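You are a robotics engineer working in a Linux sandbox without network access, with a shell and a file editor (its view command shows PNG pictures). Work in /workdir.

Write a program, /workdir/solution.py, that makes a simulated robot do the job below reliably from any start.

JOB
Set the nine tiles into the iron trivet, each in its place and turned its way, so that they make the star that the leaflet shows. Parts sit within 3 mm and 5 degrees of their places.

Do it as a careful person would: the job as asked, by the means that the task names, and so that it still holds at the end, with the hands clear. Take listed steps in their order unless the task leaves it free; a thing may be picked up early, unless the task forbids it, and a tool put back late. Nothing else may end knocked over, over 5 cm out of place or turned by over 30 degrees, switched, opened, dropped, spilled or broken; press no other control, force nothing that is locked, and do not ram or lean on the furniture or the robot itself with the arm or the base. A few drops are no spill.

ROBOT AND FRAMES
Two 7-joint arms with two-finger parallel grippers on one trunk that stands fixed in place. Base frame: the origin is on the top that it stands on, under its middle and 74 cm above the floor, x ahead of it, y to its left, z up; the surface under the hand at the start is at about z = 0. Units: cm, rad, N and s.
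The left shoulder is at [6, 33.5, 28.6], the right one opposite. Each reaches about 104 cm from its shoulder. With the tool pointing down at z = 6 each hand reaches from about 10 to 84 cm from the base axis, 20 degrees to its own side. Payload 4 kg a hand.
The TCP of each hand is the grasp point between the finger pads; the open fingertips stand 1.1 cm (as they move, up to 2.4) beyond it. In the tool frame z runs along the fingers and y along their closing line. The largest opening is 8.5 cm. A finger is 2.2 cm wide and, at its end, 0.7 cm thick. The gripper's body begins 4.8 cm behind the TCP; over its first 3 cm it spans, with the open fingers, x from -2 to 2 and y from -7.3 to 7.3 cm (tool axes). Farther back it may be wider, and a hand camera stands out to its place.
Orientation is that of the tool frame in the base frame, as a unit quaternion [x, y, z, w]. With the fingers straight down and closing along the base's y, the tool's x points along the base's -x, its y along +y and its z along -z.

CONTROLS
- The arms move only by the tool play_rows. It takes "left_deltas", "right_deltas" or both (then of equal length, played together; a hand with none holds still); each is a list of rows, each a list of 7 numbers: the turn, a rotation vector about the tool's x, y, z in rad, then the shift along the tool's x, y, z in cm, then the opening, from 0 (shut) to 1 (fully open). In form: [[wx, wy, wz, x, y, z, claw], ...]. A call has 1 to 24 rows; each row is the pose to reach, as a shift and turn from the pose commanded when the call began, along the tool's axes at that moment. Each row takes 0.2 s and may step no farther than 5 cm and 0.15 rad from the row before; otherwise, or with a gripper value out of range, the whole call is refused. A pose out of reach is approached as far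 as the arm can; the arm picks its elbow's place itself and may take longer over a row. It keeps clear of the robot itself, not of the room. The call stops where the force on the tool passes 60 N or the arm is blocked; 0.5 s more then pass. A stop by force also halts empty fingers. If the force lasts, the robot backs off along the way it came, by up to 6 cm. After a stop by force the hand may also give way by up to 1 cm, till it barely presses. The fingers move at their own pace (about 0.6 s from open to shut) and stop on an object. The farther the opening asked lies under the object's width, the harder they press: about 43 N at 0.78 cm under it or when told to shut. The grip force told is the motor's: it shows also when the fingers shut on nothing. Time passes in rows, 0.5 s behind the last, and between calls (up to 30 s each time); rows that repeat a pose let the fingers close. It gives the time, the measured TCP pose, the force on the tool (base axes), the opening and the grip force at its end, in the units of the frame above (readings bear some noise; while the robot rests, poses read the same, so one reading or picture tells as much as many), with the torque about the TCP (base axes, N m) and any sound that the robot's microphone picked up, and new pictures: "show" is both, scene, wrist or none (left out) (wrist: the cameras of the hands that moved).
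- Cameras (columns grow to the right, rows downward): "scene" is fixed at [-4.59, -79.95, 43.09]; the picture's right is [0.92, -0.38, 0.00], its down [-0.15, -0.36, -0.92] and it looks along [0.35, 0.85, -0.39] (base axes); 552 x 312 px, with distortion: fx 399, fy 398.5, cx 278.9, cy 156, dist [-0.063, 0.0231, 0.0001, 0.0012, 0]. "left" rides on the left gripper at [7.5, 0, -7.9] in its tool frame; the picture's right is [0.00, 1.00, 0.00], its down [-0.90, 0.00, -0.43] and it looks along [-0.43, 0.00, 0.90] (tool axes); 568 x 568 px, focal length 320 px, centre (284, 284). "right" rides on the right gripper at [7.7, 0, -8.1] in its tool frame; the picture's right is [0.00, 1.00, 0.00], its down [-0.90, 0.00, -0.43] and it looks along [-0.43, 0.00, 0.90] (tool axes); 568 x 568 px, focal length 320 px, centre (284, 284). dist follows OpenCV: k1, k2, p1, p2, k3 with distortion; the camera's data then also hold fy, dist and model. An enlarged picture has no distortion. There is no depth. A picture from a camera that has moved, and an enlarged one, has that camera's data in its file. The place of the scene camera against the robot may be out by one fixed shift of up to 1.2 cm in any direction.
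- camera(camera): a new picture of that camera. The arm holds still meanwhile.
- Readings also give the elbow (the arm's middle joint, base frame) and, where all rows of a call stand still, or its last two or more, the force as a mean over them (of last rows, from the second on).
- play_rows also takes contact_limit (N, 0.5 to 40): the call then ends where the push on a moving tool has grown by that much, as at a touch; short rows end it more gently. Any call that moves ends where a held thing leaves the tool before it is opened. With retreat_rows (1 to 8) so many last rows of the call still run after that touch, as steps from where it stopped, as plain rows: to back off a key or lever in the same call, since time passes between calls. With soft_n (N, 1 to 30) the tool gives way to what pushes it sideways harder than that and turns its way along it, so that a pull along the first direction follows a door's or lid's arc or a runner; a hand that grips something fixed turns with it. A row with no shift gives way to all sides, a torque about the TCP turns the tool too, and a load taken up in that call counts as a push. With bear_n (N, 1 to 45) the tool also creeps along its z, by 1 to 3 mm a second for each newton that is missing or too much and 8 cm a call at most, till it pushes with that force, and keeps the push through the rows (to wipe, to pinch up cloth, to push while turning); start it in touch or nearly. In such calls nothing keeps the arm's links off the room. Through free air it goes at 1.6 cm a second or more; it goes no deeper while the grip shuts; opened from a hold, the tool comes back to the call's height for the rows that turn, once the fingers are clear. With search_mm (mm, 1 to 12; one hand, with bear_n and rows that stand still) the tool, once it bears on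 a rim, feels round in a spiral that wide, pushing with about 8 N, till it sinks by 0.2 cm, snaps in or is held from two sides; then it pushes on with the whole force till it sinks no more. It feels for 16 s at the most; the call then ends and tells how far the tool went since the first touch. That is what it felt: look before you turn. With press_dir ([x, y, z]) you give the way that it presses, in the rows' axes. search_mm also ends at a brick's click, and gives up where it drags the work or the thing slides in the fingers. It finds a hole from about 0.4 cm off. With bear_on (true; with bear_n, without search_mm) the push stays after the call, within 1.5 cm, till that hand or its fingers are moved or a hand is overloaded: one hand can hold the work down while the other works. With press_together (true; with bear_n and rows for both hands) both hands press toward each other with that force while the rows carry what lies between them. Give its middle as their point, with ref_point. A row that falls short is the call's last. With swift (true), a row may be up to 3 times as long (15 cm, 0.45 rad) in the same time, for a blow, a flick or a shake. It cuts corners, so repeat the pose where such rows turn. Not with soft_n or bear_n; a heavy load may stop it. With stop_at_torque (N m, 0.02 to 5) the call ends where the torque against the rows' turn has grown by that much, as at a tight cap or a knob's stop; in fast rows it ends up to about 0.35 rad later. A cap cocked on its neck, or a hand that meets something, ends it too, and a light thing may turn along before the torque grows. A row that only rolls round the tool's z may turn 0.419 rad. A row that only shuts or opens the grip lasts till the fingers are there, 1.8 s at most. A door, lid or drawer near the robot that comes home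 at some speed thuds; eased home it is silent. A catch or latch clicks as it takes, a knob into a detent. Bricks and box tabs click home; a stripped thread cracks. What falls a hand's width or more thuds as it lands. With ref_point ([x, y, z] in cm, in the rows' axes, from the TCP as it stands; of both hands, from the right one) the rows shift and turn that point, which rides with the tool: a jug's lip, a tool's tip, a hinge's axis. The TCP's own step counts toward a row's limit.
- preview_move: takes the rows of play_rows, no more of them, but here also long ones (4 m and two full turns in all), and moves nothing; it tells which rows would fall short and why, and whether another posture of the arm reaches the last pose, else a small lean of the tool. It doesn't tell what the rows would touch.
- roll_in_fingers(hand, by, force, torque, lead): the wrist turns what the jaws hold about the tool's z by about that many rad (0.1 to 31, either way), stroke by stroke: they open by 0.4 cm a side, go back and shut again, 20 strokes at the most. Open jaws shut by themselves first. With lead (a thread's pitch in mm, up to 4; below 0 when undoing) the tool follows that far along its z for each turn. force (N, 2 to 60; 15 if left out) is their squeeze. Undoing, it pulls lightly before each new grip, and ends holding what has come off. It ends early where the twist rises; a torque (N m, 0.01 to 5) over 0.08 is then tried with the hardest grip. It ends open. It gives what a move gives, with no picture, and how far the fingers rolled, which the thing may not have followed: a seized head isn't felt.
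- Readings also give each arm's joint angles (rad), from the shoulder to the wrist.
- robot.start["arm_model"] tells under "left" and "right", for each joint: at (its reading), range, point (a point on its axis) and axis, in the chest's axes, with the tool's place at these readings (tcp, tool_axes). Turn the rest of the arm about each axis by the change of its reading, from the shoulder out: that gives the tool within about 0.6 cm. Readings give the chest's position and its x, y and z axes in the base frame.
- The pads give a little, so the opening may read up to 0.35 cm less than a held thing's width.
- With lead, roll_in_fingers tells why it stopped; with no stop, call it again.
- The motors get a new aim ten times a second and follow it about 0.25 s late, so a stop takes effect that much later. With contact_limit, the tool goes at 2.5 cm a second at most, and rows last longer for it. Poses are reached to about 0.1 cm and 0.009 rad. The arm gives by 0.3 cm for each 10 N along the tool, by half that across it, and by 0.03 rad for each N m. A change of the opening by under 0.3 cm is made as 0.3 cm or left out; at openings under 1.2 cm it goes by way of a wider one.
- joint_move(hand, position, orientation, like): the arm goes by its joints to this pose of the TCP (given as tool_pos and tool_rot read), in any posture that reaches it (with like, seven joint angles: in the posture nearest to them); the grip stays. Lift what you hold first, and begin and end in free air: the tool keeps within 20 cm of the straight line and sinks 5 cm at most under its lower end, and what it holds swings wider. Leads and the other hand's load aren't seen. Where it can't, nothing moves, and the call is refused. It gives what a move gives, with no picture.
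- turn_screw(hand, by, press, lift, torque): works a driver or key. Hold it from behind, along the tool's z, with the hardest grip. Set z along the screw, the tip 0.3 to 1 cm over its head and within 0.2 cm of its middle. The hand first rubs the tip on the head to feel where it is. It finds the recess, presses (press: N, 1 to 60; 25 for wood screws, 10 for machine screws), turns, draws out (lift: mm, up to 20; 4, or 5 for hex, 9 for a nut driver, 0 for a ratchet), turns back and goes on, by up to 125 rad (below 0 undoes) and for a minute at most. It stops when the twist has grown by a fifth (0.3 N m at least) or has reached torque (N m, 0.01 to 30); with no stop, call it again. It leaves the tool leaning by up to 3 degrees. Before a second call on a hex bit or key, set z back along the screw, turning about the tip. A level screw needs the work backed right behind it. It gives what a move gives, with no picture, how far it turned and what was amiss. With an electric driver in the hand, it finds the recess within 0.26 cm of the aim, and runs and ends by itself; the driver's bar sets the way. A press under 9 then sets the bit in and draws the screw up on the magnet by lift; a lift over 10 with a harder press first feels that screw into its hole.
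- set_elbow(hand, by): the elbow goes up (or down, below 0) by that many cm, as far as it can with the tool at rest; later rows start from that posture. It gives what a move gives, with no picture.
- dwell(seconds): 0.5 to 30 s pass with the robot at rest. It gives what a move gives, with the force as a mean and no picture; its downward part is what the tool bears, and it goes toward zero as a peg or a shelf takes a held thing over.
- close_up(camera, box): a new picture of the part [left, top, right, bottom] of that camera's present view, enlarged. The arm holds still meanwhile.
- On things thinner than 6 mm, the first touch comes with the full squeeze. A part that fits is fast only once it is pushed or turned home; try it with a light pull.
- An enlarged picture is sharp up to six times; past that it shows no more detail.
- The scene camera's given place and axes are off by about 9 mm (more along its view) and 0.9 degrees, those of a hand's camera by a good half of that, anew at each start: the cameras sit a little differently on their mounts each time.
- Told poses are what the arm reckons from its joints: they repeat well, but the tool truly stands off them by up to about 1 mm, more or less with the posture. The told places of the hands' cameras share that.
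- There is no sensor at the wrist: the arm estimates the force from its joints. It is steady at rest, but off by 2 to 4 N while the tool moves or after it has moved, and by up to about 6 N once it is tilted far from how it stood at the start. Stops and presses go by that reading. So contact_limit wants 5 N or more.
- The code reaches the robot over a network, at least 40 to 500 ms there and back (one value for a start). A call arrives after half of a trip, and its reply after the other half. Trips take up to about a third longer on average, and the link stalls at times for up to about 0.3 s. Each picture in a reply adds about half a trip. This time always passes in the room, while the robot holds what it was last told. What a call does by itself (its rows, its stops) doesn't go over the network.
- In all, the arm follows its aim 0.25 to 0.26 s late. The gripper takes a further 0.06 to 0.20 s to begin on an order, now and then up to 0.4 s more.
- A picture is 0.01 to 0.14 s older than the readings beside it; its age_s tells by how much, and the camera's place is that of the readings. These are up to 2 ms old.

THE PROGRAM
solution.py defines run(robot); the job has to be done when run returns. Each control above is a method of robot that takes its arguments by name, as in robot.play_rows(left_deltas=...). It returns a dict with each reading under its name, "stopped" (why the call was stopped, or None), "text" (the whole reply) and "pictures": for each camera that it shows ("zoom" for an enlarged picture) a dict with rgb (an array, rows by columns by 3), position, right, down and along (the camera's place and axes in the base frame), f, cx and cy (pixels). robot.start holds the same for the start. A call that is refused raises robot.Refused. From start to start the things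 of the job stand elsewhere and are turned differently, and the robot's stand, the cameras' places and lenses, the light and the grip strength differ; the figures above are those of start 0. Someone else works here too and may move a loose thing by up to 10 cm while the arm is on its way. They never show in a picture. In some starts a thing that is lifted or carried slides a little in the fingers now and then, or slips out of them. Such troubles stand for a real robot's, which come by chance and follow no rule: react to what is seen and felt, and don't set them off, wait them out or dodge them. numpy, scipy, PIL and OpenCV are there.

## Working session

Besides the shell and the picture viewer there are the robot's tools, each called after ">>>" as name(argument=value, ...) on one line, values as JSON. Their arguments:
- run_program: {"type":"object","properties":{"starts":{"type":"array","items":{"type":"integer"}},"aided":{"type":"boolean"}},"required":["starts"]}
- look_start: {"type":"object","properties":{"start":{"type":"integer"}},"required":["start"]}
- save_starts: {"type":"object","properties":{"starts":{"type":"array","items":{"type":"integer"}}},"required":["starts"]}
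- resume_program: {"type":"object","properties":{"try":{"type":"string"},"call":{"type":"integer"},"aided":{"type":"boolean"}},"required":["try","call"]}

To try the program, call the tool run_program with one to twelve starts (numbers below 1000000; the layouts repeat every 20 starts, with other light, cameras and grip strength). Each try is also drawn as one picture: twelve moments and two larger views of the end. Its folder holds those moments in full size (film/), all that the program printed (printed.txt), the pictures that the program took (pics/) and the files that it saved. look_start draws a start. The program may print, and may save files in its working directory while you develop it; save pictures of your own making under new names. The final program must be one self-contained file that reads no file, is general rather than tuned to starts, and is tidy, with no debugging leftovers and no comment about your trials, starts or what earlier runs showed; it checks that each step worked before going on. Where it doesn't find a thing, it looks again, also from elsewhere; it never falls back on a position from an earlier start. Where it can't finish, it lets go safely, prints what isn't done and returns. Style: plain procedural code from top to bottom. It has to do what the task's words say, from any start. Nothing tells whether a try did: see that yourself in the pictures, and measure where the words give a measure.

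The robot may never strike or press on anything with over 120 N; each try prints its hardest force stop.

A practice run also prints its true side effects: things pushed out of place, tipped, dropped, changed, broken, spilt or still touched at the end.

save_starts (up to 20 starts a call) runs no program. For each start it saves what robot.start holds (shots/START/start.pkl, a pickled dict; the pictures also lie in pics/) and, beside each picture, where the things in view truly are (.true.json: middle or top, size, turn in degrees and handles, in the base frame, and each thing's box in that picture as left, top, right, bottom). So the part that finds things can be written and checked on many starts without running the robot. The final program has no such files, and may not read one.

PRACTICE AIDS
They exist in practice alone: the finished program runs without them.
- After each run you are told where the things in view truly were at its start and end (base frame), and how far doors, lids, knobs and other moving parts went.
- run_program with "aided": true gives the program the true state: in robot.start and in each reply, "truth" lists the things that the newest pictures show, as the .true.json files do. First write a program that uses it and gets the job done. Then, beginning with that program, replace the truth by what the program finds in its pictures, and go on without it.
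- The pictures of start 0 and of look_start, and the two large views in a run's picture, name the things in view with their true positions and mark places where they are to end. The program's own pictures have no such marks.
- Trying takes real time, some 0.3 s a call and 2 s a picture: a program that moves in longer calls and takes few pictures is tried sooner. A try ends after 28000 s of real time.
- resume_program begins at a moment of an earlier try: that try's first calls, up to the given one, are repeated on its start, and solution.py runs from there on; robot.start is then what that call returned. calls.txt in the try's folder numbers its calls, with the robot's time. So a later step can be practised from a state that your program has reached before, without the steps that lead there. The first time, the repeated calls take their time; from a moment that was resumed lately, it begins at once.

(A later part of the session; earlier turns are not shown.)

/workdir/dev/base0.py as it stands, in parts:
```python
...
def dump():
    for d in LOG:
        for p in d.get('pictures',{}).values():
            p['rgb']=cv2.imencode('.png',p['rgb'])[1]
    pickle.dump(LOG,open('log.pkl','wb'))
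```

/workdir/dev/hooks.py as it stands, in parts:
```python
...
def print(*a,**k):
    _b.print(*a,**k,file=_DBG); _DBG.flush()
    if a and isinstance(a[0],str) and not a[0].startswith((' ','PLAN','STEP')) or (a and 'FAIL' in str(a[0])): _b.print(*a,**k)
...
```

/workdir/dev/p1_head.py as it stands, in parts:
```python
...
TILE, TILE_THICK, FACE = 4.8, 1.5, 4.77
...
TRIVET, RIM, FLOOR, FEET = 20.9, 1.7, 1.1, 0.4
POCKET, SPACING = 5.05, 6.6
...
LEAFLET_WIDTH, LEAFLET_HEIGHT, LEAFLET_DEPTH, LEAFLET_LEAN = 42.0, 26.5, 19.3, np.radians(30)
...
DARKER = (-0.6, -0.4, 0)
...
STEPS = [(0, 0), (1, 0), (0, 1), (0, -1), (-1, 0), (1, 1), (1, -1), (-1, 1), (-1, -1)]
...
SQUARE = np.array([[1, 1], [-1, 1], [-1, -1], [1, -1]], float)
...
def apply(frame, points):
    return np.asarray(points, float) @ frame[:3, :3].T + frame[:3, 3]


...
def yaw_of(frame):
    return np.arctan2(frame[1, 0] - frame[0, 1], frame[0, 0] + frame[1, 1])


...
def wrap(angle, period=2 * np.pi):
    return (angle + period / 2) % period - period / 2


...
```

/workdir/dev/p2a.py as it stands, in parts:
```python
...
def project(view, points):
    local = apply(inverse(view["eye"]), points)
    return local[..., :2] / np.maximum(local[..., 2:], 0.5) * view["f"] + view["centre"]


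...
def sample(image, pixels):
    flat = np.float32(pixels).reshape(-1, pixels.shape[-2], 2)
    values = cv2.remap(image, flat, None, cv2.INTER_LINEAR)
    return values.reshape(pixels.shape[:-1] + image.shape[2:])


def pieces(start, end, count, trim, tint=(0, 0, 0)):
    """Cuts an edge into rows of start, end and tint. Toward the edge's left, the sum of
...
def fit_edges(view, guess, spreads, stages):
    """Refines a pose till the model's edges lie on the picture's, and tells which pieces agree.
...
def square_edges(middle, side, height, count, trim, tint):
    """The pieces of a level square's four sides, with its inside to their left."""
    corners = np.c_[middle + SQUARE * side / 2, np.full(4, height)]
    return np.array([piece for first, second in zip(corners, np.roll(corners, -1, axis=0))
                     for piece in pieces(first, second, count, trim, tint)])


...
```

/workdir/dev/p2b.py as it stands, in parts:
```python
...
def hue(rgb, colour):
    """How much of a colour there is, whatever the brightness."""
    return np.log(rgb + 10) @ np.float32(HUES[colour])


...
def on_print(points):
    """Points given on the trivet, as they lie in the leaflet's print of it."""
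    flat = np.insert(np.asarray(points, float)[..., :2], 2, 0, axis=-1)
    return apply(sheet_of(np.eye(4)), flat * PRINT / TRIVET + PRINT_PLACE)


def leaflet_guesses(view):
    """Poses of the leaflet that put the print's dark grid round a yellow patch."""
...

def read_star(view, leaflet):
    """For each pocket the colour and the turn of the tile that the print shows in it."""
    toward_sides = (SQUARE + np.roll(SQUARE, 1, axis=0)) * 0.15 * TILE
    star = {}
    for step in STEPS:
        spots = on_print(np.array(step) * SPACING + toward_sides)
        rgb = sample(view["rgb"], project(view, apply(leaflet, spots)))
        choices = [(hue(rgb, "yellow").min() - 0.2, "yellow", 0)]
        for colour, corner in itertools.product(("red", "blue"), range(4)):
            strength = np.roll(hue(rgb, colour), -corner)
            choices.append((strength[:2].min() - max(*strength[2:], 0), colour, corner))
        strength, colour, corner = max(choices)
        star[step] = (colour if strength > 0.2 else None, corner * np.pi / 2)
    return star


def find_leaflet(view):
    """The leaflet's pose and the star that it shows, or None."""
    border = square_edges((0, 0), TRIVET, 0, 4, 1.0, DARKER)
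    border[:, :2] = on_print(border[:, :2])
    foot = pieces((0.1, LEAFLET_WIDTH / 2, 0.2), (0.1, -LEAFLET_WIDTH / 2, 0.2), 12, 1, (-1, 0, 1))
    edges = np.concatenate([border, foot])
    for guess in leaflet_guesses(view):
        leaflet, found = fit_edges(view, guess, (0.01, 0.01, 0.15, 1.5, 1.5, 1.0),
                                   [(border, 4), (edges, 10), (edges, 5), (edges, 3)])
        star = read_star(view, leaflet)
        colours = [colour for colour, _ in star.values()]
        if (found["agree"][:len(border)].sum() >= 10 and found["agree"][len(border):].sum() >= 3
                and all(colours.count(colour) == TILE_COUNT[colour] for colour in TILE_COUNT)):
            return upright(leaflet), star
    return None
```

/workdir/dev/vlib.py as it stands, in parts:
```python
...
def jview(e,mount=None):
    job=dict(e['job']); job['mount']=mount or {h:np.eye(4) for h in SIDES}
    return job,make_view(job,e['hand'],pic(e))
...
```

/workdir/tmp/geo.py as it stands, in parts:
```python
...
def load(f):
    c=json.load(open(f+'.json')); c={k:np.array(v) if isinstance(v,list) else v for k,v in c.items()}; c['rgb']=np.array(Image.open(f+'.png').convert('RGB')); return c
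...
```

```bash
cd /workdir/dev && cat p3_motion.py p4_task.py
```

```text
# ---------------------------------------------------------------- arm model and routes

def other_hand(hand):
    return "left" if hand == "right" else "right"


def shoulder(job, hand):
    return np.array(job["arms"][hand]["point"][1]) + job["reading"]["chest position"]


def arm_at(job, hand, joints):
    """The tool pose at these joint angles, with a point on each joint's axis and the axes."""
    arm = job["arms"][hand]
    frame = pose(place=job["reading"]["chest position"])
    points, axes = [], []
    for point, axis, turn in zip(arm["point"], arm["axis"], joints - np.array(arm["at"])):
        points.append(apply(frame, point))
        axes.append(frame[:3, :3] @ axis)
        link = pose(np.array(axis) * turn)
        link[:3, 3] = point - link[:3, :3] @ point
        frame = frame @ link
    tool = pose(place=arm["tcp"])
    tool[:3, :3] = np.transpose(arm["tool_axes"])
    return frame @ tool, np.array(points), np.array(axes)


def joints_after(job, hand, joints, path):
    """The joint angles after following a path, or None where a joint comes near its end."""
    low, high = np.transpose(job["arms"][hand]["range"])
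    if joints[1] > 0:
        low[1] = -0.13    # the upper arm must not tip over behind the shoulder
    spare = np.array([0.15, 0.15, 0.15, 0.0, 0.15, 0.1, 0.2])
    low, high = np.minimum(low + spare, joints - 0.03), np.maximum(high - spare, joints + 0.03)
    for aim in [*path, path[-1]]:
        tool, points, axes = arm_at(job, hand, joints)
        jacobian = np.vstack([np.cross(axes, tool[:3, 3] - points).T / 100, axes.T])
        error = np.r_[(aim[:3, 3] - tool[:3, 3]) / 100, turn_of(aim @ inverse(tool))]
        joints = joints + jacobian.T @ np.linalg.solve(
            jacobian @ jacobian.T + 1e-4 * np.eye(6), error)
        if np.any(joints < low) or np.any(joints > high):
            return None
    return joints


def wrist_of(job, hand, tool):
    """The way from the shoulder to the wrist."""
    return apply(tool, (0, 0, -WRIST)) - shoulder(job, hand)


def stretch(job, hand, tool):
    return np.linalg.norm(wrist_of(job, hand, tool))


def winding(job, hand, tool):
    """The camera's heading counted from the arm's own; the wrist can't turn through zero."""
    out = wrist_of(job, hand, tool)
    return (stance_of(tool)[5] - np.arctan2(out[1], out[0])) % (2 * np.pi)


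def room(job, hand, path):
    """The least gap, along a path, between the hand and the leaflet or the rest of the robot."""
    balls = np.array([apply(tool, HAND_BALLS[:, :3]) for tool in path])
    posts = [(0.0, 0.0)] + [shoulder(job, either)[:2] for either in SIDES]
    gaps = [np.linalg.norm(balls[..., :2] - post, axis=-1) - 5.5 for post in posts]
    others = apply(job["aim"][other_hand(hand)], HAND_BALLS[:, :3])
    for ball, radius in zip(others, HAND_BALLS[:, 3]):
        gaps.append(np.linalg.norm(balls - ball, axis=-1) - radius - 2)
    if job["leaflet"] is not None:
        x, y, z = np.moveaxis(apply(inverse(job["leaflet"]), balls), -1, 0)
        face = z * np.sin(LEAFLET_LEAN) - x * np.cos(LEAFLET_LEAN) - PRINT_PLACE[2]
        gaps.append(np.max([face, abs(y) - LEAFLET_WIDTH / 2, z - LEAFLET_HEIGHT,
                            x - LEAFLET_DEPTH], axis=0))
    return (np.min(gaps, axis=0) - HAND_BALLS[:, 3]).min()


def glide(stances, step=3.5):
    """Tool poses, one for each row, along straight lines between stances."""
    path = []
    for start, end in zip(stances, stances[1:]):
        change = end - start
        count = int(np.ceil(max(np.linalg.norm(change[:3]) / step,
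                                np.linalg.norm(change[3:]) / 0.12, 1)))
        path += [tool_pose(start + change * row / count) for row in range(1, count + 1)]
    return path


def kept_in_reach(job, hand, tool):
    """The pose pushed outward as far as the folded elbow and the raised upper arm need."""
    wrist = wrist_of(job, hand, tool)
    out = np.linalg.norm(wrist[:2])
    least = max(np.sqrt(max(NEAR ** 2 - wrist[2] ** 2, 0)),
                np.sqrt(max(FOREARM ** 2 - (wrist[2] - UPPER_ARM) ** 2, 0)) + 5)
    return shifted(tool, (*wrist[:2] / out * max(least - out, 0), 0))


def route(job, hand, joints, start, goal, height):
    """A free path that crosses at the given height or above, and the joint angles at its end."""
    first, last = stance_of(start), stance_of(goal)
    gap = min(1.5, room(job, hand, [start, goal]) - 0.2)
    short = wrap(last[5] - first[5])
    back = -job["leaflet"][:3, 0] if job["leaflet"] is not None else np.zeros(3)
    for turn in sorted((short, short - 2 * np.pi, short + 2 * np.pi), key=abs):
        last[5] = first[5] + turn
        for rise, away, share in itertools.product((0, 8, 26), (0, 8, 16), (0.5, 0, 1)):
            lifted, above = first.copy(), last.copy()
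            lifted[2], above[2] = max(first[2], height + rise), max(last[2], height + rise)
            middle = (lifted + above) / 2 + np.r_[back * away, 0, 0, 0]
            middle[5] = first[5] + turn * share
            path = [kept_in_reach(job, hand, tool)
                    for tool in glide([first, lifted, middle, above, last])]
            if room(job, hand, path) >= gap and max(stretch(job, hand, t) for t in path) < FAR + 1:
                end = joints_after(job, hand, joints, path)
                if end is not None:
                    return path, end
                break
    return None, None


# ---------------------------------------------------------------- moving

def tool_now(job, hand):
    tool = pose(place=job["reading"][hand + "_tool_pos"])
    tool[:3, :3] = Rotation.from_quat(job["reading"][hand + "_tool_rot"]).as_matrix()
    return tool


def joints_now(job, hand):
    return np.array(job["reading"][hand + "_joint angles"])


def play(job, hand, path, guarded=False):
    """Plays tool poses as rows, at the hand's present opening. True if the hand got there."""
    rows = []
    for before, tool in zip([job["aim"][hand], *path], path):
        distance, angle = apart(before, tool)
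        count = int(max(distance / 4.8, angle / 0.145)) + 1
        between = inverse(before) @ tool
        rows += [before @ pose(turn_of(between) * row / count, between[:3, 3] * row / count)
                 for row in range(1, count + 1)]
    while rows:
        now, rows = rows[:24], rows[24:]
        steps = [inverse(job["aim"][hand]) @ tool for tool in now]
        claw = job["opening"][hand] / FULL_OPENING
        order = {hand + "_deltas": [[*map(float, [*turn_of(s), *s[:3, 3]]), claw] for s in steps]}
        if guarded:
            order["contact_limit"] = TOUCH
        reply = job["robot"].play_rows(**order)
        job["reading"].update(reply)
        tool = tool_now(job, hand)
        distance, angle = apart(now[-1], tool)
        if reply["stopped"] or distance > 0.8 or angle > 0.06:
            job["aim"][hand] = tool
            return False
        # The readings scatter about the commanded pose, so they only nudge the estimate of it.
        off = inverse(now[-1]) @ tool
        job["aim"][hand] = now[-1] @ pose(turn_of(off) * 0.25, off[:3, 3] * 0.25)
    return True


def move_straight(job, hand, goals, step=2.0, guarded=False):
    stances = [stance_of(tool) for tool in [job["aim"][hand], *goals]]
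    for before, stance in zip(stances, stances[1:]):
        stance[5] = before[5] + wrap(stance[5] - before[5])
    return play(job, hand, glide(stances, step), guarded)


def set_opening(job, hand, opening):
    job["opening"][hand] = opening
    play(job, hand, [job["aim"][hand]] * 2)


def travel(job, hand, goal, height):
    """Takes the hand to a pose through free air. True if it got there."""
    path, _ = route(job, hand, joints_now(job, hand), job["aim"][hand], goal, height)
    return path is not None and play(job, hand, path)


def approach(job, hand, goal):
    """Takes the hand to a pose low over the table, directly if it is nearly there."""
    distance, angle = apart(job["aim"][hand], goal)
    if distance < 2 and angle < 0.5:
        return move_straight(job, hand, [goal])
    return travel(job, hand, goal, CROSS)


def raise_hand(job, hand, by):
    move_straight(job, hand, [shifted(job["aim"][hand], UP * by)], 3.0)


def raise_elbow(job, hand):
    """Brings an elbow that has drifted to one side back over the arm, where it has most room."""
    across = np.cross(UP, wrist_of(job, hand, tool_now(job, hand)))
    elbow = job["reading"][hand + "_elbow"] - shoulder(job, hand)
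    if abs(elbow @ across) > 6 * np.linalg.norm(across):
        job["reading"].update(job["robot"].set_elbow(hand=hand, by=20))
        job["aim"][hand] = tool_now(job, hand)


def parking_pose(job, hand):
    bearing = SIDES[hand] * 0.6
    place = shoulder(job, hand)[:2] + 42 * np.array([np.cos(bearing), np.sin(bearing)])
    return tool_pose([*place, 33, 0, 0, bearing + np.pi])


def park(job, hand):
    if apart(job["aim"][hand], parking_pose(job, hand))[0] > 3:
        raise_elbow(job, hand)
        travel(job, hand, parking_pose(job, hand), 16)


# ---------------------------------------------------------------- looking round

def take_view(job, hand):
    reply = job["robot"].camera(camera=hand)
    job["reading"].update(reply)
    return make_view(job, hand, reply["pictures"][hand])


def heading_of(view):
    return stance_of(view["tool"])[5]


def look_at(job, hand, spot, height, unlike=None):
    """A view of a spot on the table, from another side than a given view; None if out of reach."""
    park(job, other_hand(hand))
    raise_elbow(job, hand)
    now = winding(job, hand, job["aim"][hand])
    options = []
    for heading, ahead in itertools.product(np.arange(0, 2 * np.pi, np.pi / 8), (0, 6, 12)):
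        back = (0.2 * height - 5 + ahead) * np.array([np.cos(heading), np.sin(heading)])
        tool = tool_pose([*(spot[:2] - back), height, 0, 0, heading])
        wound = winding(job, hand, tool)
        if (apart(tool, kept_in_reach(job, hand, tool))[0] < 0.1 and stretch(job, hand, tool) < FAR
                and room(job, hand, [tool]) > 1.5 and 0.3 < wound < 2 * np.pi - 0.3
                and (unlike is None or abs(wrap(heading - heading_of(unlike))) > 1.8)):
            options.append((abs(wound - now) + 0.5 * ahead, tool))
    for _, tool in sorted(options, key=lambda option: option[0])[:6]:
        if travel(job, hand, tool, max(height, 10)):
            return take_view(job, hand)
    return None


def look_with_either(job, spot, height, unlike=None):
    """The same with the hand that reaches the spot best, or else with the other."""
    def awkward(hand):
        return abs(np.linalg.norm((spot - shoulder(job, hand))[:2]) - 36)

    for hand in sorted(job["hands"], key=awkward):
        if np.linalg.norm((spot - shoulder(job, hand))[:2]) < 75:
            view = look_at(job, hand, spot, height, unlike)
            if view:
                return view
    return None


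def search_spots(job):
    """Spots that cover the table within reach, those near the trivet first."""
    middle = job["trivet"][:3, 3] if job["trivet"] is not None else np.array([30.0, 0, 0])
    spots = [np.array([x, y, 0.0]) for x in (20, 40, 60) for y in (-46, -23, 0, 23, 46)]
    return sorted(spots, key=lambda spot: np.linalg.norm(spot - middle))


def find_layout(job):
    """Finds the trivet, the leaflet and its star from high above, and returns the views taken."""
    for hand in SIDES:
        raise_hand(job, hand, max(36 - job["aim"][hand][2, 3], 2))
    views = []
    for hand, side in SIDES.items():
        travel(job, hand, tool_pose([40, 15 * side, 43, 0, 0.08, 0]), 36)
        views.append(take_view(job, hand))
    further = (look_with_either(job, spot, 34) for spot in search_spots(job) * 2)
    for view in itertools.chain(views[::-1], filter(None, further)):
        if job["trivet"] is None:
            job["trivet"] = find_trivet(job, view)
        if job["leaflet"] is None:
            job["leaflet"], job["star"] = find_leaflet(view) or (None, None)
        if job["trivet"] is not None and job["leaflet"] is not None:
            job["trivet"] = upright(squared_to(job["trivet"], job["leaflet"]))
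            return views
    raise RuntimeError("the trivet or the leaflet can't be found")


def find_trivet_again(job):
    """Finds the trivet anew, wherever it has got to, and returns the view that shows it."""
    view = None
    looks = [(job["trivet"][:3, 3], height) for height in (17, 17, 28, 28)]
    for spot, height in looks + [(spot, 34) for spot in search_spots(job)]:
        view = look_with_either(job, spot, height, view)
        trivet = find_trivet(job, view) if view else None
        if trivet is not None:
            job["trivet"] = upright(trivet)
            return view
    raise RuntimeError("the trivet can't be found again")


def calibrate(job, overview):
    """Learns how a hand's camera sits on its mount from three views of the trivet, and
    returns the views. The hand is left out of the job if they can't be had."""
    hand = overview["hand"]
    views, sightings = [], []
    view = overview
    for _ in range(7):
        trivet = find_trivet(job, view) if view else None
        if trivet is not None:
            job["trivet"] = upright(trivet)
            views.append(view)
            sightings.append(trivet)
            fit = fit_mount(views[-3:], sightings[-3:]) if len(views) > 2 else None
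            if fit is not None:
                job["mount"][hand], job["trivet"] = fit
                return views
        elif view and view is not overview:
            find_trivet_again(job)
        view = look_at(job, hand, job["trivet"][:3, 3], 17, view)
    job["hands"].remove(hand)
    return []


def get_bearings(job):
    """Finds the trivet, the leaflet and the tiles, and corrects the cameras' poses."""
    views = find_layout(job)
    for overview in list(views):
        views += calibrate(job, overview)[1:]
    if not job["hands"]:
        raise RuntimeError("neither camera can be checked against the trivet")
    views = [remounted(job, view) for view in views if view["hand"] in job["hands"]]
    for leaflet, star in filter(None, map(find_leaflet, views)):
        if star == job["star"]:
            job["leaflet"] = leaflet
            break
    for view in views:
        note_tiles(job, view)
    sides = [apply(inverse(job["trivet"]), tile["pose"][:3, 3])[1] for tile in job["tiles"]]
    emptier = -1 if np.sum(np.sign(sides)) >= 0 else 1
    search_tiles(job, [apply(job["trivet"], (3, way * 24, 0)) for way in (emptier, -emptier)])


# ---------------------------------------------------------------- keeping track of the tiles

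def seat(job, step):
    """The pose of the tile that is set at this step."""
    place = (step[0] * SPACING, step[1] * SPACING, FLOOR + TILE_THICK)
    return job["trivet"] @ pose((0, 0, job["star"][step][1]), place)


def missing(job, colour):
    """How many tiles of a colour are neither set nor in the list of loose ones."""
    colours = [tile["colour"] for tile in job["tiles"]]
    colours += [job["star"][step][0] for step in job["done"]]
    return TILE_COUNT[colour] - colours.count(colour)


def among(tile, tiles):
    return any(other is tile for other in tiles)


def forget(job, tile):
    job["tiles"] = [other for other in job["tiles"] if other is not tile]


def note_tiles(job, view):
    """Enters the loose tiles that a view shows in the list of tiles, and returns them."""
    seen = []
    for colour, frame in find_tiles(job, view):
        if any(apart(frame, seat(job, step))[0] < 1.3 for step in job["done"]):
            continue
        distance = np.linalg.norm(frame[:3, 3] - view["eye"][:3, 3])
        known = [tile for tile in job["tiles"] if tile["colour"] == colour
                 and apart(frame, tile["pose"])[0] < 2.5 and not among(tile, seen)]
        if known:
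            tile = known[0]
            if colour == "yellow":
                frame = squared_to(frame, tile["pose"])
            shift, turn = apart(frame, tile["pose"])
            if distance < max(tile["seen from"], 18) or shift > 1.2 or turn > 0.35:
                tile.update({"pose": frame, "seen from": distance})
        else:
            tile = {"colour": colour, "pose": frame, "seen from": distance}
            job["tiles"].append(tile)
        seen.append(tile)
    for tile in job["tiles"]:
        if (missing(job, tile["colour"]) < 0 and in_sight(view, tile["pose"])
                and not among(tile, seen)):
            forget(job, tile)
    return seen


def search_tiles(job, spots):
    """Looks at one spot after another, from two sides, for as long as a tile is missing."""
    for spot in spots:
        view = None
        for _ in range(2):
            if all(missing(job, colour) <= 0 for colour in TILE_COUNT):
                return
            view = look_with_either(job, spot, 20, view)
            if view:
                note_tiles(job, view)


# ---------------------------------------------------------------- choosing a grip

def grip_pose(side, lean):
    """The tool's pose in the frame of the tile that it holds."""
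    depth = BITE - FINGER_HALF * abs(np.sin(lean))
    return (pose((0, 0, side * np.pi / 2)) @ pose((0, lean, 0), (0, 0, -depth))
            @ DOWNWARD @ pose(place=(0, 0, -TIP)))


def over(frame, grip, height):
    return shifted(frame @ grip, UP * height)


def goal_of(job, plan):
    return seat(job, plan["step"]) @ pose((0, 0, plan["quarters"] * np.pi / 2))


def fingertip_points(tool, opening):
    across = np.array([opening / 2, opening / 2 + FINGER_THICK])
    return apply(tool, list(itertools.product(np.linspace(-FINGER_HALF, FINGER_HALF, 5),
                                              np.r_[across, -across], (TIP, TIP - 0.7))))


def finger_room(job, tile, tool, opening):
    """The gap between the open fingertips and the trivet or the other tiles."""
    points = fingertip_points(tool, opening)
    others = [other["pose"] for other in job["tiles"] if other is not tile]
    others += [seat(job, step) for step in job["done"]]
    gaps = [box_distance(other, *TILE_BOX, points).min() for other in others]
    return min(gaps + [box_distance(job["trivet"], *TRIVET_BOX, points).min() + 0.35])


def note_failure(job, plan):
    job["failures"].append(plan["tile"]["pose"] @ plan["grip"])


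def grip_cost(job, plan):
    """How awkward a plan is; infinite if it can't be done."""
    hand, tile = plan["hand"], plan["tile"]
    take, put = tile["pose"] @ plan["grip"], goal_of(job, plan) @ plan["grip"]
    stretches = [stretch(job, hand, shifted(tool, UP * up))
                 for tool in (take, put) for up in (0, 4)]
    if min(stretches) < NEAR - 0.2 or max(stretches) > FAR:
        return np.inf
    gap = room(job, hand, [take, put])
    fingers = finger_room(job, tile, take, plan["opening"])
    if gap < 0.3 or fingers < 0.15:
        return np.inf
    winds = np.array([winding(job, hand, tool) for tool in (job["aim"][hand], take, put)])
    failures = [apart(failed, take) for failed in job["failures"]]
    on_trivet = box_distance(job["trivet"], *TRIVET_BOX, tile["pose"][:3, 3]) < 2.5
    return (6 * abs(plan["lean"]) + 0.15 * max(max(stretches) - 55, 0) + max(2 - gap, 0)
            + 3 * max(0.7 - fingers, 0) + 1.0 * (plan["opening"] == NARROW)
            + 0.5 * (hand != job["busy hand"]) + 0.15 * abs(np.diff(winds)).sum()
            + 3 * np.maximum(abs(winds[1:] - np.pi) - 2.6, 0).sum() + 5 * (not on_trivet)
            + sum(1 + 3 * (turn < 0.8) for shift, turn in failures if shift < 2.5))


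def choose_plan(job, hand, step, any_turn):
    """The easiest way for a hand to bring a tile to this step's pocket, or None."""
    other = other_hand(hand)
    job = {**job, "aim": {**job["aim"], other: parking_pose(job, other)}}
    colour = job["star"][step][0]
    in_the_way = [tile for tile in job["tiles"] if apart(tile["pose"], seat(job, step))[0] < 5.6]
    tiles = [tile for tile in job["tiles"] if tile["colour"] == colour
             and all(other is tile for other in in_the_way)]
    turns = range(4) if any_turn or colour == "yellow" else [0]
    plans = []
    for tile, side, quarters, opening in itertools.product(tiles, range(4), turns, (WIDE, NARROW)):
        options = [{"tile": tile, "hand": hand, "step": step, "quarters": quarters, "lean": lean,
                    "opening": opening, "grip": grip_pose(side, lean)} for lean in LEANS]
        costed = ({**plan, "cost": grip_cost(job, plan)} for plan in options)
        plans += itertools.islice((plan for plan in costed if plan["cost"] < np.inf), 2)
    for plan in sorted(plans, key=lambda plan: plan["cost"])[:16]:
        take = over(plan["tile"]["pose"], plan["grip"], LOOK)
        put = over(goal_of(job, plan), plan["grip"], HOVER)
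        path, joints = route(job, hand, joints_now(job, hand), job["aim"][hand], take, CROSS)
        if path and route(job, hand, joints, take, put, CROSS)[0]:
            return plan
    return None


def next_plan(job):
    """A plan for the first open step that can be done, or None. A tile that can't be turned
    its way in one grip goes into its pocket turned otherwise, to be taken anew there."""
    for hand in job["hands"]:
        raise_elbow(job, hand)
    for step, any_turn in itertools.product(STEPS, (False, True)):
        if step not in job["done"]:
            plans = [choose_plan(job, hand, step, any_turn) for hand in job["hands"]]
            if any(plans):
                return min(filter(None, plans), key=lambda plan: plan["cost"])
    return None


# ---------------------------------------------------------------- setting a tile

def holding(job, hand):
    return (job["opening"][hand] == SQUEEZE
            and abs(job["reading"][hand + "_gripper_width"] - TILE) < 0.35)


def close_in(job, plan):
    """Brings the hand over the tile and measures it there. True if it is ready to be taken."""
    hand, tile = plan["hand"], plan["tile"]
    park(job, other_hand(hand))
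    job["busy hand"] = hand
    job["opening"][hand] = plan["opening"]
    for _ in range(3):
        before = tile["pose"]
        if not approach(job, hand, over(before, plan["grip"], LOOK)):
            break
        if not among(tile, note_tiles(job, take_view(job, hand))):
            forget(job, tile)
            search_tiles(job, [before[:3, 3]])
            break
        if grip_cost(job, plan) > plan["cost"] + 2:
            return False
        shift, turn = apart(before, tile["pose"])
        if shift < 0.7 and turn < 0.08:
            return True
    note_failure(job, plan)
    return False


def pick_up(job, plan):
    """Takes the measured tile by two sides and lifts it. True if the fingers closed on it."""
    hand, tile = plan["hand"], plan["tile"]
    take = tile["pose"] @ plan["grip"]
    above = tile["pose"] @ pose(place=(0, 0, 1.8)) @ plan["grip"]
    move_straight(job, hand, [above])
    move_straight(job, hand, [take], 0.5, guarded=True)
    if apart(tool_now(job, hand), take)[0] < 0.45:
        set_opening(job, hand, SQUEEZE)
        if holding(job, hand):
            forget(job, tile)
            move_straight(job, hand, [above, over(tile["pose"], plan["grip"], LOOK)], 1.0)
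            return True
        set_opening(job, hand, plan["opening"])
    note_failure(job, plan)
    raise_hand(job, hand, LOOK + 1)
    return False


def line_up(job, plan):
    """Holds the tile just over its pocket; returns the tool pose that seats it, or None."""
    hand = plan["hand"]
    for _ in range(5):
        hover = over(goal_of(job, plan), inverse(plan["held"]), HOVER)
        if not (holding(job, hand) and approach(job, hand, hover) and holding(job, hand)):
            break
        view = take_view(job, hand)
        held = fit_held_tile(view, plan["tile"]["colour"], plan["held"])
        plan["held"] = plan["held"] if held is None else held
        trivet = track_trivet(job, without_held_tile(view, plan["held"]))
        if trivet is not None:
            job["trivet"] = upright(trivet)
        elif not job["trivet found anew"]:
            break
        put = goal_of(job, plan) @ inverse(plan["held"])
        shift, turn = apart(view["tool"], shifted(put, UP * HOVER))
        if shift < 0.5 and turn < 0.05:
            return put
    return None


def put_in(job, plan):
    """Lowers the held tile into its pocket, trying a little to the side if it meets the rim.
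    True if it went all the way down."""
    hand = plan["hand"]
    plan["held"] = inverse(plan["grip"])
    for nudge in [(0, 0), (0, 0), *SQUARE * 0.2]:
        put = line_up(job, plan)
        if put is None:
            break
        lowest = fingertip_points(put, TILE)[:, 2].min()
        put = shifted(put, job["trivet"][:3, :2] @ nudge + UP * max(-0.08, RIM + 0.05 - lowest))
        move_straight(job, hand, [shifted(put, UP * 0.95)])
        move_straight(job, hand, [put], 0.25, guarded=True)
        if tool_now(job, hand)[2, 3] < put[2, 3] + 0.3:
            return True
        raise_hand(job, hand, HOVER - 0.5)
    return False


def let_go(job, hand):
    """Opens the fingers a little, draws them off and returns the spot that they were over."""
    spot = apply(tool_now(job, hand), (0, 0, TIP))
    set_opening(job, hand, RELEASE)
    raise_hand(job, hand, LOOK + 0.5)
    return spot


def lower_to_touch(job, hand):
    tool = job["aim"][hand]
    move_straight(job, hand, [shifted(tool, UP * (2.2 - tool[2, 3]))], 0.4, guarded=True)


def check_seat(job, view, step):
    """Counts the step as done if its tile lies flat in its pocket, with more looks if need be."""
    for look in range(3):
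        if look or view is None:
            view = look_with_either(job, seat(job, step)[:3, 3], 9 + 3 * look, view)
        if view is None:
            continue
        trivet = track_trivet(job, view, [step])
        if trivet is not None:
            job["trivet"] = upright(trivet)
        if is_seated(job, view, step):
            job["tiles"] = [tile for tile in job["tiles"]
                            if apart(tile["pose"], seat(job, step))[0] > 2.5]
            job["done"].append(step)
            return
        if any(apart(tile["pose"], seat(job, step))[0] < 4 for tile in note_tiles(job, view)):
            return


def carry(job, plan):
    """Brings the held tile into its pocket, or else back to where it lay."""
    hand, tile = plan["hand"], plan["tile"]
    lowered = put_in(job, plan)
    job["trivet found anew"] = False
    if lowered:
        spot = let_go(job, hand)
        check_seat(job, take_view(job, hand), plan["step"])
    elif holding(job, hand):
        note_failure(job, plan)
        approach(job, hand, over(tile["pose"], plan["grip"], HOVER))
        lower_to_touch(job, hand)
        spot = let_go(job, hand)
        note_tiles(job, take_view(job, hand))
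        find_trivet_again(job)
        job["trivet found anew"] = True
    else:
        print(f"A {tile['colour']} tile slipped out of the fingers and is looked for.")
        spot = let_go(job, hand)
        note_tiles(job, take_view(job, hand))
    if plan["step"] not in job["done"]:
        search_tiles(job, [spot])


def check_star(job):
    """Looks over the whole trivet, and opens the steps again whose tiles don't sit."""
    view = find_trivet_again(job)
    for step in STEPS:
        if not is_seated(job, view, step):
            job["done"].remove(step)
            check_seat(job, None, step)


def set_tiles(job):
    spots, view = search_spots(job) * 2, None
    for _ in range(80):
        if len(job["done"]) == len(STEPS):
            check_star(job)
            if len(job["done"]) == len(STEPS):
                return
        plan = next_plan(job)
        if plan is not None:
            if close_in(job, plan) and pick_up(job, plan):
                carry(job, plan)
        elif spots:
            view = look_with_either(job, spots.pop(0), 22, view)
            if view:
                note_tiles(job, view)
        else:
            raise RuntimeError("the other tiles can't be found or can't be gripped")
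    raise RuntimeError("the tiles don't stay in their pockets")


def run(robot):
    job = {"robot": robot, "reading": dict(robot.start), "arms": robot.start["arm_model"],
           "hands": list(SIDES), "busy hand": "right", "opening": dict.fromkeys(SIDES, WIDE),
           "mount": dict.fromkeys(SIDES, np.eye(4)), "leaflet": None, "star": None,
           "trivet": None, "trivet found anew": False, "tiles": [], "done": [], "failures": []}
    job["aim"] = {hand: tool_now(job, hand) for hand in SIDES}
    try:
        get_bearings(job)
        set_tiles(job)
        print("All nine tiles sit in the trivet.")
    except (RuntimeError, robot.Refused) as trouble:
        print(f"Not finished: {trouble}. Tiles not set: {len(STEPS) - len(job['done'])}.")
    for hand in SIDES:
        if holding(job, hand):
            lower_to_touch(job, hand)
            let_go(job, hand)
        park(job, hand)
```

```bash
cd /workdir/dev && cat hooks.py; cat t_leaf2.py; cat logs.py; cat vlib.py; ls /workdir /workdir/runs /workdir/runs/014 | head -80
```

```text
# ================= development hooks =================
import pickle as _pickle, sys as _sys, time as _time, traceback as _tb, copy as _copy
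import builtins as _b
_DBG=open('dbg.txt','w')
def print(*a,**k):
    _b.print(*a,**k,file=_DBG); _DBG.flush()
    if a and isinstance(a[0],str) and not a[0].startswith((' ','PLAN','STEP')) or (a and 'FAIL' in str(a[0])): _b.print(*a,**k)
np.set_printoptions(precision=2,suppress=True,linewidth=200)
_LOG=[]; _PLAN={}
_make_view=make_view
def make_view(job,hand,picture):
    names=[]; f=_sys._getframe(1)
    while f and len(names)<6: names.append(f.f_code.co_name); f=f.f_back
    names=[n for n in names if n not in ('take_view','look_with_either')]
    p=dict(picture); p['rgb']=cv2.imencode('.png',p['rgb'])[1]
    st={k:_copy.deepcopy(v) for k,v in job.items() if k not in ('robot','reading')}
    st['reading']={k:v for k,v in job['reading'].items() if k not in ('pictures','text','arm_model')}
    _LOG.append(dict(tag=names,hand=hand,pic=p,truth=job['reading'].get('truth'),job=st,plan=_copy.deepcopy(_PLAN.get('plan')),step=(_PLAN.get('plan') or {}).get('step')))
    print('  view',len(_LOG)-1,hand,names[:2],'t',job['reading']['t'],stance_of(tool_now(job,hand)),'tiles',len(job['tiles']),'done',len(job['done']))
    return _make_view(job,hand,picture)
_next=next_plan
def next_plan(job):
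    t0=_time.process_time(); p=_next(job); _PLAN['plan']=p
    if p: print('PLAN',p['step'],p['tile']['colour'],p['tile']['pose'][:3,3],'tilt %.0f'%np.degrees(tilt_of(p['tile']['pose'])),p['hand'],'q',p['quarters'],'lean',p['lean'],p['opening'],'cost %.1f'%p['cost'],'cpu %.1f'%(_time.process_time()-t0))
    else: print('PLANFAIL none',[(t['colour'],t['pose'][:3,3]) for t in job['tiles']])
    return p
_play=play
def play(job,hand,path,guarded=False):
    ok=_play(job,hand,path,guarded); r=job['reading']
    if not ok or guarded: print('  play' if ok else '  PLAYFAIL',_sys._getframe(2).f_code.co_name,hand,'guarded' if guarded else '',tool_now(job,hand)[:3,3],'err',(tool_now(job,hand)-path[-1])[:3,3],'F',r[hand+'_wrist_force'],'w',r[hand+'_gripper_width'],'q',r[hand+'_joint angles'],'t',r['t'],(r['stopped'] or '')[:150], '' if ok or r['stopped'] else r['text'][:300])
    return ok
_travel=travel
def travel(job,hand,goal,*a):
    ok=_travel(job,hand,goal,*a)
    if not ok: print('  TRAVELFAIL',hand,_sys._getframe(1).f_code.co_name,stance_of(job['aim'][hand]),stance_of(goal),joints_now(job,hand))
    return ok
_elbow=raise_elbow
def raise_elbow(job,hand):
    q,t,T=joints_now(job,hand),job['reading']['t'],tool_now(job,hand); _elbow(job,hand)
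    if job['reading']['t']!=t: print('  elbow',hand,q,'->',joints_now(job,hand),'dt %.1f'%(job['reading']['t']-t),'moved',np.array(apart(T,tool_now(job,hand))),job['reading']['stopped'])
def _watch(name,show):
    f=globals()[name]
    def w(*a,**k):
        r=f(*a,**k); bad=r is None or r is False
        print('  '+name+('FAIL' if bad else ''),'view',len(_LOG)-1,r if bad else show(r,*a)); return r
    globals()[name]=w
_watch('find_trivet',lambda r,*a:(r[:3,3],round(np.degrees(yaw_of(r)),1)))
_watch('track_trivet',lambda r,job,*a:((r-job['trivet'])[:3,3],round(np.degrees(wrap(yaw_of(r)-yaw_of(job['trivet']))),1)))
_watch('fit_mount',lambda r,*a:(r[0][:3,3],np.degrees(turn_of(r[0])),r[1][:2,3],round(np.degrees(yaw_of(r[1])),1)))
_watch('fit_held_tile',lambda r,v,c,h:((r-h)[:3,3],np.degrees(turn_of(r@inverse(h)))))
_watch('find_leaflet',lambda r,*a:(r[0][:2,3],round(np.degrees(yaw_of(r[0])),1)))
_watch('is_seated',lambda r,job,v,step:step)
_watch('close_in',lambda r,job,plan:(plan['tile']['pose'][:3,3],round(np.degrees(tilt_of(plan['tile']['pose'])),1)))
_watch('pick_up',lambda r,*a:'')
_run=run
def run(robot):
    try: _run(robot)
    finally:
        _pickle.dump(_LOG,open('log.pkl','wb')); print('cpu %.0f'%_time.process_time(),'views',len(_LOG))
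from vlib import *
for a in sys.argv[1:]:
    s,i=a.split('.'); L=load(sorted(glob.glob(f'/workdir/runs/014_start{s}'))[-1]); job,view=jview(L[int(i)]); TL=L[-1]['job']['leaflet']
    print(a,TL[:2,3],np.degrees(yaw_of(TL)))
    border = square_edges((0, 0), TRIVET, 0, 4, 1.0, DARKER)
    border[:, :2] = on_print(border[:, :2])
    foot = pieces((0.1, LEAFLET_WIDTH / 2, 0.2), (0.1, -LEAFLET_WIDTH / 2, 0.2), 12, 1, (-1, 0, 1))
    edges = np.concatenate([border, foot])
    for guess in leaflet_guesses(view):
        leaflet, found = fit_edges(view, guess, (0.01, 0.01, 0.15, 1.5, 1.5, 1.0),[(border, 4), (edges, 10), (edges, 5), (edges, 3)])
        star = read_star(view, leaflet)
        print('  ',guess[:2,3],round(np.degrees(yaw_of(guess))),leaflet[:3,3],round(np.degrees(yaw_of(leaflet))),found["agree"][:len(border)].sum(),found["agree"][len(border):].sum(),''.join((c or '-')[0] for c,_ in star.values()))
import pickle,glob,cv2,numpy as np
def runs(pat='0[01][9012]_start*'):
    out={}
    for d in sorted(glob.glob('/workdir/runs/'+pat)):
        if glob.glob(d+'/log.pkl') and d.split('/')[-1][:3]>='009': out[int(d.split('start')[-1])]=d
    return dict(sorted(out.items()))
def load(d):
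    L=pickle.load(open(d+'/log.pkl','rb'))
    return L
def pic(e):
    p=dict(e['pic']); p['rgb']=cv2.imdecode(p['rgb'],1); return p
def sheet(ims,cols,size,name='/workdir/tmp/a.png'):
    ims=[cv2.resize(i,(size,int(size*i.shape[0]/i.shape[1])),interpolation=cv2.INTER_AREA) for i in ims]
    while len(ims)%cols: ims.append(np.zeros_like(ims[0]))
    cv2.imwrite(name,np.vstack([np.hstack(ims[i:i+cols]) for i in range(0,len(ims),cols)])[...,::-1])
import sys,os; sys.path.insert(0,'/workdir/dev')
from logs import *
np.set_printoptions(precision=2,suppress=True,linewidth=200)
GAMMA=float(os.environ.get('G',1))
for _f in ('p1_head','p2a','p2b','p2c','p3_motion','p4_task'):
    _p=f'/workdir/dev/{_f}.py'
    if os.path.exists(_p): exec(compile(open(_p).read(),_p,'exec'))
if os.environ.get('X'): exec(os.environ['X'])
def jview(e,mount=None):
    job=dict(e['job']); job['mount']=mount or {h:np.eye(4) for h in SIDES}
    return job,make_view(job,e['hand'],pic(e))
def true_trivet(L):
    for e in L:
        for t in e['truth'] or []:
            if t['name']=='iron trivet': return pose((0,0,np.radians(t['yaw']+90)),(*t['centre'][:2],0))
def draw(view,items,scale=2,mask=True):
    im=np.clip(view['rgb'],0,255).astype(np.uint8)
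    im=cv2.resize(im,None,fx=scale,fy=scale,interpolation=cv2.INTER_CUBIC)
    if mask:
        cs,_=cv2.findContours(cv2.resize(np.uint8(view['clear']>0.5),None,fx=scale,fy=scale),cv2.RETR_LIST,cv2.CHAIN_APPROX_SIMPLE); cv2.drawContours(im,cs,-1,(255,0,255),1)
    for frame,edges,ok in items:
        P=(project(view,apply(frame,edges[:,:2]))+.5)*scale-.5
        for k,(a,b) in enumerate(P):
            cv2.line(im,tuple(np.int32(a*16)),tuple(np.int32((a*.2+b*.8)*16)),(0,255,0) if ok is None or ok[k] else (0,200,255),1,cv2.LINE_AA,4)
    return im
_B={}
def true_tiles(truth):
    out=[]
    _B.update({t['name']:t for t in truth if 'board' in t['name']})
    for t in truth:
        if not t['name'].endswith(' tile'): continue
        c=np.array(t['centre']); T=pose((0,0,np.radians(t['yaw']+180)))
        if t['tilt']>3 and _B and c[2]<1.75:
            b=min(_B.values(),key=lambda b:np.linalg.norm(c-b['centre'])); B=pose((0,0,np.radians(b['yaw'])),b['centre'])
            l=apply(inverse(B),c)[:2]; k=np.argmax(abs(l)-np.array(b['size'][:2])/2); d=B[:3,k]*np.sign(l[k])
            T=pose(np.cross(UP,d)*np.radians(t['tilt']))@T
        T[:3,3]=c+T[:3,2]*.75
        if t['tilt']<1 and abs(c[2]-1.6)<.01: T[2,3]=2.3
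        if t['tilt']<1 and abs(c[2]-1.9)<.01: T[2,3]=2.6
        out.append(dict(colour={'ce':'yellow','st':'red','co':'blue'}[t['name'][:2]],pose=T,centre=c,tilt=t['tilt']))
    return out
/workdir:
dev
pics
runs
shots
solution.py
start0
tmp

/workdir/runs:
004_start12
005_start12
006_start12
007_start12
008_start0
008_start10
009_start0
009_start10
010_start1
010_start2
010_start3
010_start4
011_start11
011_start12
011_start5
011_start6
011_start7
011_start8
011_start9
012_start13
012_start14
012_start15
012_start16
012_start17
012_start18
012_start19
013_start16
013_start18
014_start20
014_start25
014_start30
014_start32
014_start33
014_start35
015_start35ls: cannot access '/workdir/runs/014': No such file or directory
```

```bash
cd /workdir/dev && cat > t_leaf3.py <<'EOF'
from vlib import *
import pickle
out=[]
border = square_edges((0, 0), TRIVET, 0, 4, 1.0, DARKER)
border[:, :2] = on_print(border[:, :2])
foot = pieces((0.1, LEAFLET_WIDTH / 2, 0.2), (0.1, -LEAFLET_WIDTH / 2, 0.2), 12, 1, (-1, 0, 1))
edges = np.concatenate([border, foot])
toward = (SQUARE + np.roll(SQUARE, 1, axis=0)) * 0.15 * TILE
for d in sorted(glob.glob('/workdir/runs/0[01][0-9]_start*')):
    if not glob.glob(d+'/log.pkl') or d.split('/')[-1][:3]<'009': continue
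    L=load(d); J=L[-1]['job']; TL=J['leaflet']
    for i,e in enumerate(L[:9]):
        job,view=jview(e)
        for guess in leaflet_guesses(view):
            leaflet, found = fit_edges(view, guess, (0.01, 0.01, 0.15, 1.5, 1.5, 1.0),[(border, 4), (edges, 10), (edges, 5), (edges, 3)])
            good=np.linalg.norm(leaflet[:2,3]-TL[:2,3])<3 and abs(wrap(yaw_of(leaflet)-yaw_of(TL)))<.15
            ok=found["agree"][:len(border)].sum()>=10 and found["agree"][len(border):].sum()>=3
            if ok:
                rgb=np.array([sample(view['rgb'],project(view,apply(leaflet,on_print(np.array(s)*SPACING+toward)))) for s in STEPS])
                star=read_star(view,leaflet)
                out.append(dict(d=d,i=i,good=good,rgb=rgb,star=star,ref=J['star'],leaflet=leaflet))
                print(d[-11:],i,good,''.join((c or '-')[0] for c,_ in star.values()),star==J['star'])
                if good: break
pickle.dump(out,open('/workdir/tmp/leaf.pkl','wb'))
EOF
python t_leaf3.py 2>&1 | awk '{print}' | column -c 200
```

```text
bash: column: command not found
```

```bash
cd /workdir/dev && python t_leaf3.py > ../tmp/leaf3.txt 2>&1; grep -c . ../tmp/leaf3.txt; grep -v "True yrrrrbbbb True" ../tmp/leaf3.txt | head -80
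```

```text
58
/009_start0 0 True yrrrrbbbb False
/009_start0 1 True yrrrrbbbb False
009_start10 1 True yrrrrbbbb False
009_start10 6 True yrrrrbbbb False
009_start10 7 True y-rrr-bbb False
/010_start1 0 True yrrrrb-bb False
/010_start1 1 True yrrrrbbbb False
/010_start2 0 True yrrrrbbbb False
/010_start2 1 True yrrrrbbbb False
/010_start3 0 True yrrrrbbbb False
/010_start3 1 True yrrrrbbbb False
/010_start4 0 True yrrrrbbbb False
/010_start4 1 True yrrrrbbbb False
011_start11 0 True yrrrrbbbb False
011_start11 1 True yrrrrbbbb False
011_start12 0 True yrrrrbbbb False
011_start12 1 True yrrrrbbbb False
/011_start5 0 True yrrrrbbbb False
/011_start5 1 True yrrrrbbbb False
/011_start6 0 True yrrrrbbb- False
/011_start6 1 True yrrrrbbbb False
/011_start7 0 True yrrrrbbbb False
/011_start7 1 True yrrrrbbbb False
/011_start8 1 True yrrrrbbbb False
/011_start9 0 True yrrrrbbbb False
/011_start9 1 True yrrrrbbbb False
012_start13 0 True yrrrrbbbb False
012_start13 1 True yrrrrbbbb False
012_start14 0 True yrrrrbbbb False
012_start14 1 True yrrrrbbbb False
012_start15 0 True yrrrrbbbb False
012_start15 1 True yrrrrbbbb False
012_start16 0 True yrrrrbbbb False
012_start16 1 True yrrrrbbbb False
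012_start17 0 True yrrrrbbbb False
012_start17 1 True yrrrr-bbb False
012_start18 0 True yrrrrbbbb False
012_start18 1 True yrrrrbbbb False
012_start19 0 True yrrrrbbbb False
012_start19 1 True yrrrrbbbb False
014_start25 1 True yrrrrr--- False
014_start30 1 True yrrrrbbb- False
014_start32 0 True yrrrrbbb- False
```

```bash
cd /workdir/dev && cat > t_leaf4.py <<'EOF'
from vlib import *
import pickle
D=pickle.load(open('/workdir/tmp/leaf.pkl','rb'))
ref=D[-1]['ref']; print(ref)
np.set_printoptions(precision=0)
for e in D:
    if e['star']!=ref:
        print(e['d'][-11:],e['i'],e['good'],''.join((c or '-')[0] for c,_ in e['star'].values()))
        for s,rgb in zip(STEPS,e['rgb']):
            if e['star'][s]!=ref[s]: print('   ',s,ref[s][0],round(ref[s][1]/np.pi*2),' '.join(map(str,rgb)))
e=D[-1]
for s,rgb in zip(STEPS,e['rgb']): print('   ',s,ref[s][0],round(ref[s][1]/np.pi*2),' '.join(map(str,rgb)))
EOF
python t_leaf4.py
```

```text
{(0, 0): ('yellow', 0.0), (1, 0): ('red', 1.5707963267948966), (0, 1): ('red', 3.141592653589793), (0, -1): ('red', 0.0), (-1, 0): ('red', 4.71238898038469), (1, 1): ('blue', 0.0), (1, -1): ('blue', 4.71238898038469), (-1, 1): ('blue', 1.5707963267948966), (-1, -1): ('blue', 3.141592653589793)}
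009_start10 7 True y-rrr-bbb
    (1, 0) red 1 [0. 0. 0.] [0. 0. 0.] [199.  55.  49.] [239. 227. 199.]
    (1, 1) blue 0 [0. 0. 0.] [0. 0. 0.] [0. 0. 0.] [0. 0. 0.]
/010_start1 0 True yrrrrb-bb
    (1, -1) blue 3 [0. 0. 0.] [236. 220. 190.] [239. 226. 196.] [0. 0. 0.]
/011_start6 0 True yrrrrbbb-
    (-1, -1) blue 2 [206. 198. 170.] [205. 196. 167.] [ 94.  96. 113.] [ 88.  95. 117.]
012_start17 1 True yrrrr-bbb
    (1, 1) blue 0 [ 73.  96. 148.] [74. 63. 67.] [247. 235. 198.] [250. 237. 199.]
014_start25 1 True yrrrrr---
    (1, 1) blue 0 [ 97.  95. 120.] [ 95.  96. 125.] [254. 235. 188.] [255. 231. 182.]
    (1, -1) blue 3 [113. 109. 128.] [255. 237. 193.] [254. 233. 191.] [ 98.  99. 130.]
    (-1, 1) blue 1 [254. 233. 184.] [107. 103. 121.] [104. 102. 121.] [254. 232. 182.]
    (-1, -1) blue 2 [253. 241. 199.] [254. 240. 196.] [121. 114. 131.] [120. 118. 138.]
014_start30 1 True yrrrrbbb-
    (-1, -1) blue 2 [244. 228. 193.] [240. 224. 189.] [103. 105. 123.] [ 98. 101. 122.]
014_start32 0 True yrrrrbbb-
    (-1, -1) blue 2 [251. 234. 207.] [250. 233. 206.] [117. 117. 141.] [116. 120. 146.]
    (0, 0) yellow 0 [245. 200.  79.] [247. 198.  60.] [247. 200.  61.] [249. 199.  58.]
    (1, 0) red 1 [252. 230. 192.] [197.  62.  47.] [199.  64.  50.] [253. 232. 194.]
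    (0, 1) red 2 [254. 235. 199.] [254. 234. 198.] [202.  68.  52.] [203.  68.  52.]
    (0, -1) red 0 [202.  85.  68.] [205.  68.  53.] [253. 238. 206.] [255. 237. 204.]
    (-1, 0) red 3 [199.  92.  74.] [255. 238. 204.] [253. 237. 205.] [205.  71.  56.]
    (1, 1) blue 0 [ 90.  94. 124.] [ 81.  91. 129.] [251. 232. 193.] [251. 231. 191.]
    (1, -1) blue 3 [ 93.  97. 129.] [251. 233. 198.] [253. 236. 200.] [ 83.  95. 135.]
    (-1, 1) blue 1 [253. 236. 203.] [ 93.  99. 133.] [ 99. 101. 130.] [254. 237. 203.]
    (-1, -1) blue 2 [254. 240. 209.] [254. 240. 208.] [107. 109. 138.] [100. 108. 143.]
```

```bash
cd /workdir/dev && python - <<'EOF'
s=open('p2b.py').read()
old=s[s.index('def read_star'):s.index('def find_leaflet')]
new='''def read_star(view, leaflet):
    """For each pocket the colour and the turn of the tile that the print shows in it."""
    toward_sides = (SQUARE + np.roll(SQUARE, 1, axis=0)) * 0.15 * TILE
    star = {}
    for step in STEPS:
        spots = on_print(np.array(step) * SPACING + toward_sides)
        rgb = sample(view["rgb"], project(view, apply(leaflet, spots)))
        corner = np.argmin(rgb[:, 1] + np.roll(rgb[:, 1], -1))
        coloured, white = np.split(np.roll(rgb, -corner, axis=0), 2)
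        bluer = hue(coloured, "blue")[:, None] - hue(white, "blue")
        if hue(rgb, "yellow").min() > 0.3:
            star[step] = ("yellow", 0)
        elif white[:, 1].min() > 1.25 * coloured[:, 1].max() and abs(bluer).min() > 0.12:
            star[step] = ("blue" if bluer.mean() > 0 else "red", corner * np.pi / 2)
        else:
            star[step] = (None, 0)
    return star


'''
s=s.replace(old,new)
open('p2b.py','w').write(s)
EOF
sed -i 's/star==J\[.star.\])/star==REF)/' t_leaf3.py && sed -i "s/^out=\[\]/out=[]; REF=pickle.load(open('\/workdir\/tmp\/leaf.pkl','rb'))[-1]['ref']/" t_leaf3.py && python t_leaf3.py > ../tmp/leaf3.txt 2>&1; grep -c . ../tmp/leaf3.txt; grep -v "True yrrrrbbbb True" ../tmp/leaf3.txt | head -80; grep -E "014|015|013" ../tmp/leaf3.txt
```

```text
58
009_start10 7 True ybrrr-bbb False
013_start16 0 True yrrrrbbbb True
013_start16 1 True yrrrrbbbb True
013_start18 0 True yrrrrbbbb True
013_start18 1 True yrrrrbbbb True
014_start20 0 True yrrrrbbbb True
014_start20 1 True yrrrrbbbb True
014_start25 0 True yrrrrbbbb True
014_start25 1 True yrrrrbbbb True
014_start30 1 True yrrrrbbbb True
014_start30 3 True yrrrrbbbb True
014_start32 0 True yrrrrbbbb True
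014_start32 1 True yrrrrbbbb True
014_start33 0 True yrrrrbbbb True
014_start33 1 True yrrrrbbbb True
014_start35 0 True yrrrrbbbb True
014_start35 1 True yrrrrbbbb True
015_start35 0 True yrrrrbbbb True
015_start35 1 True yrrrrbbbb True
```

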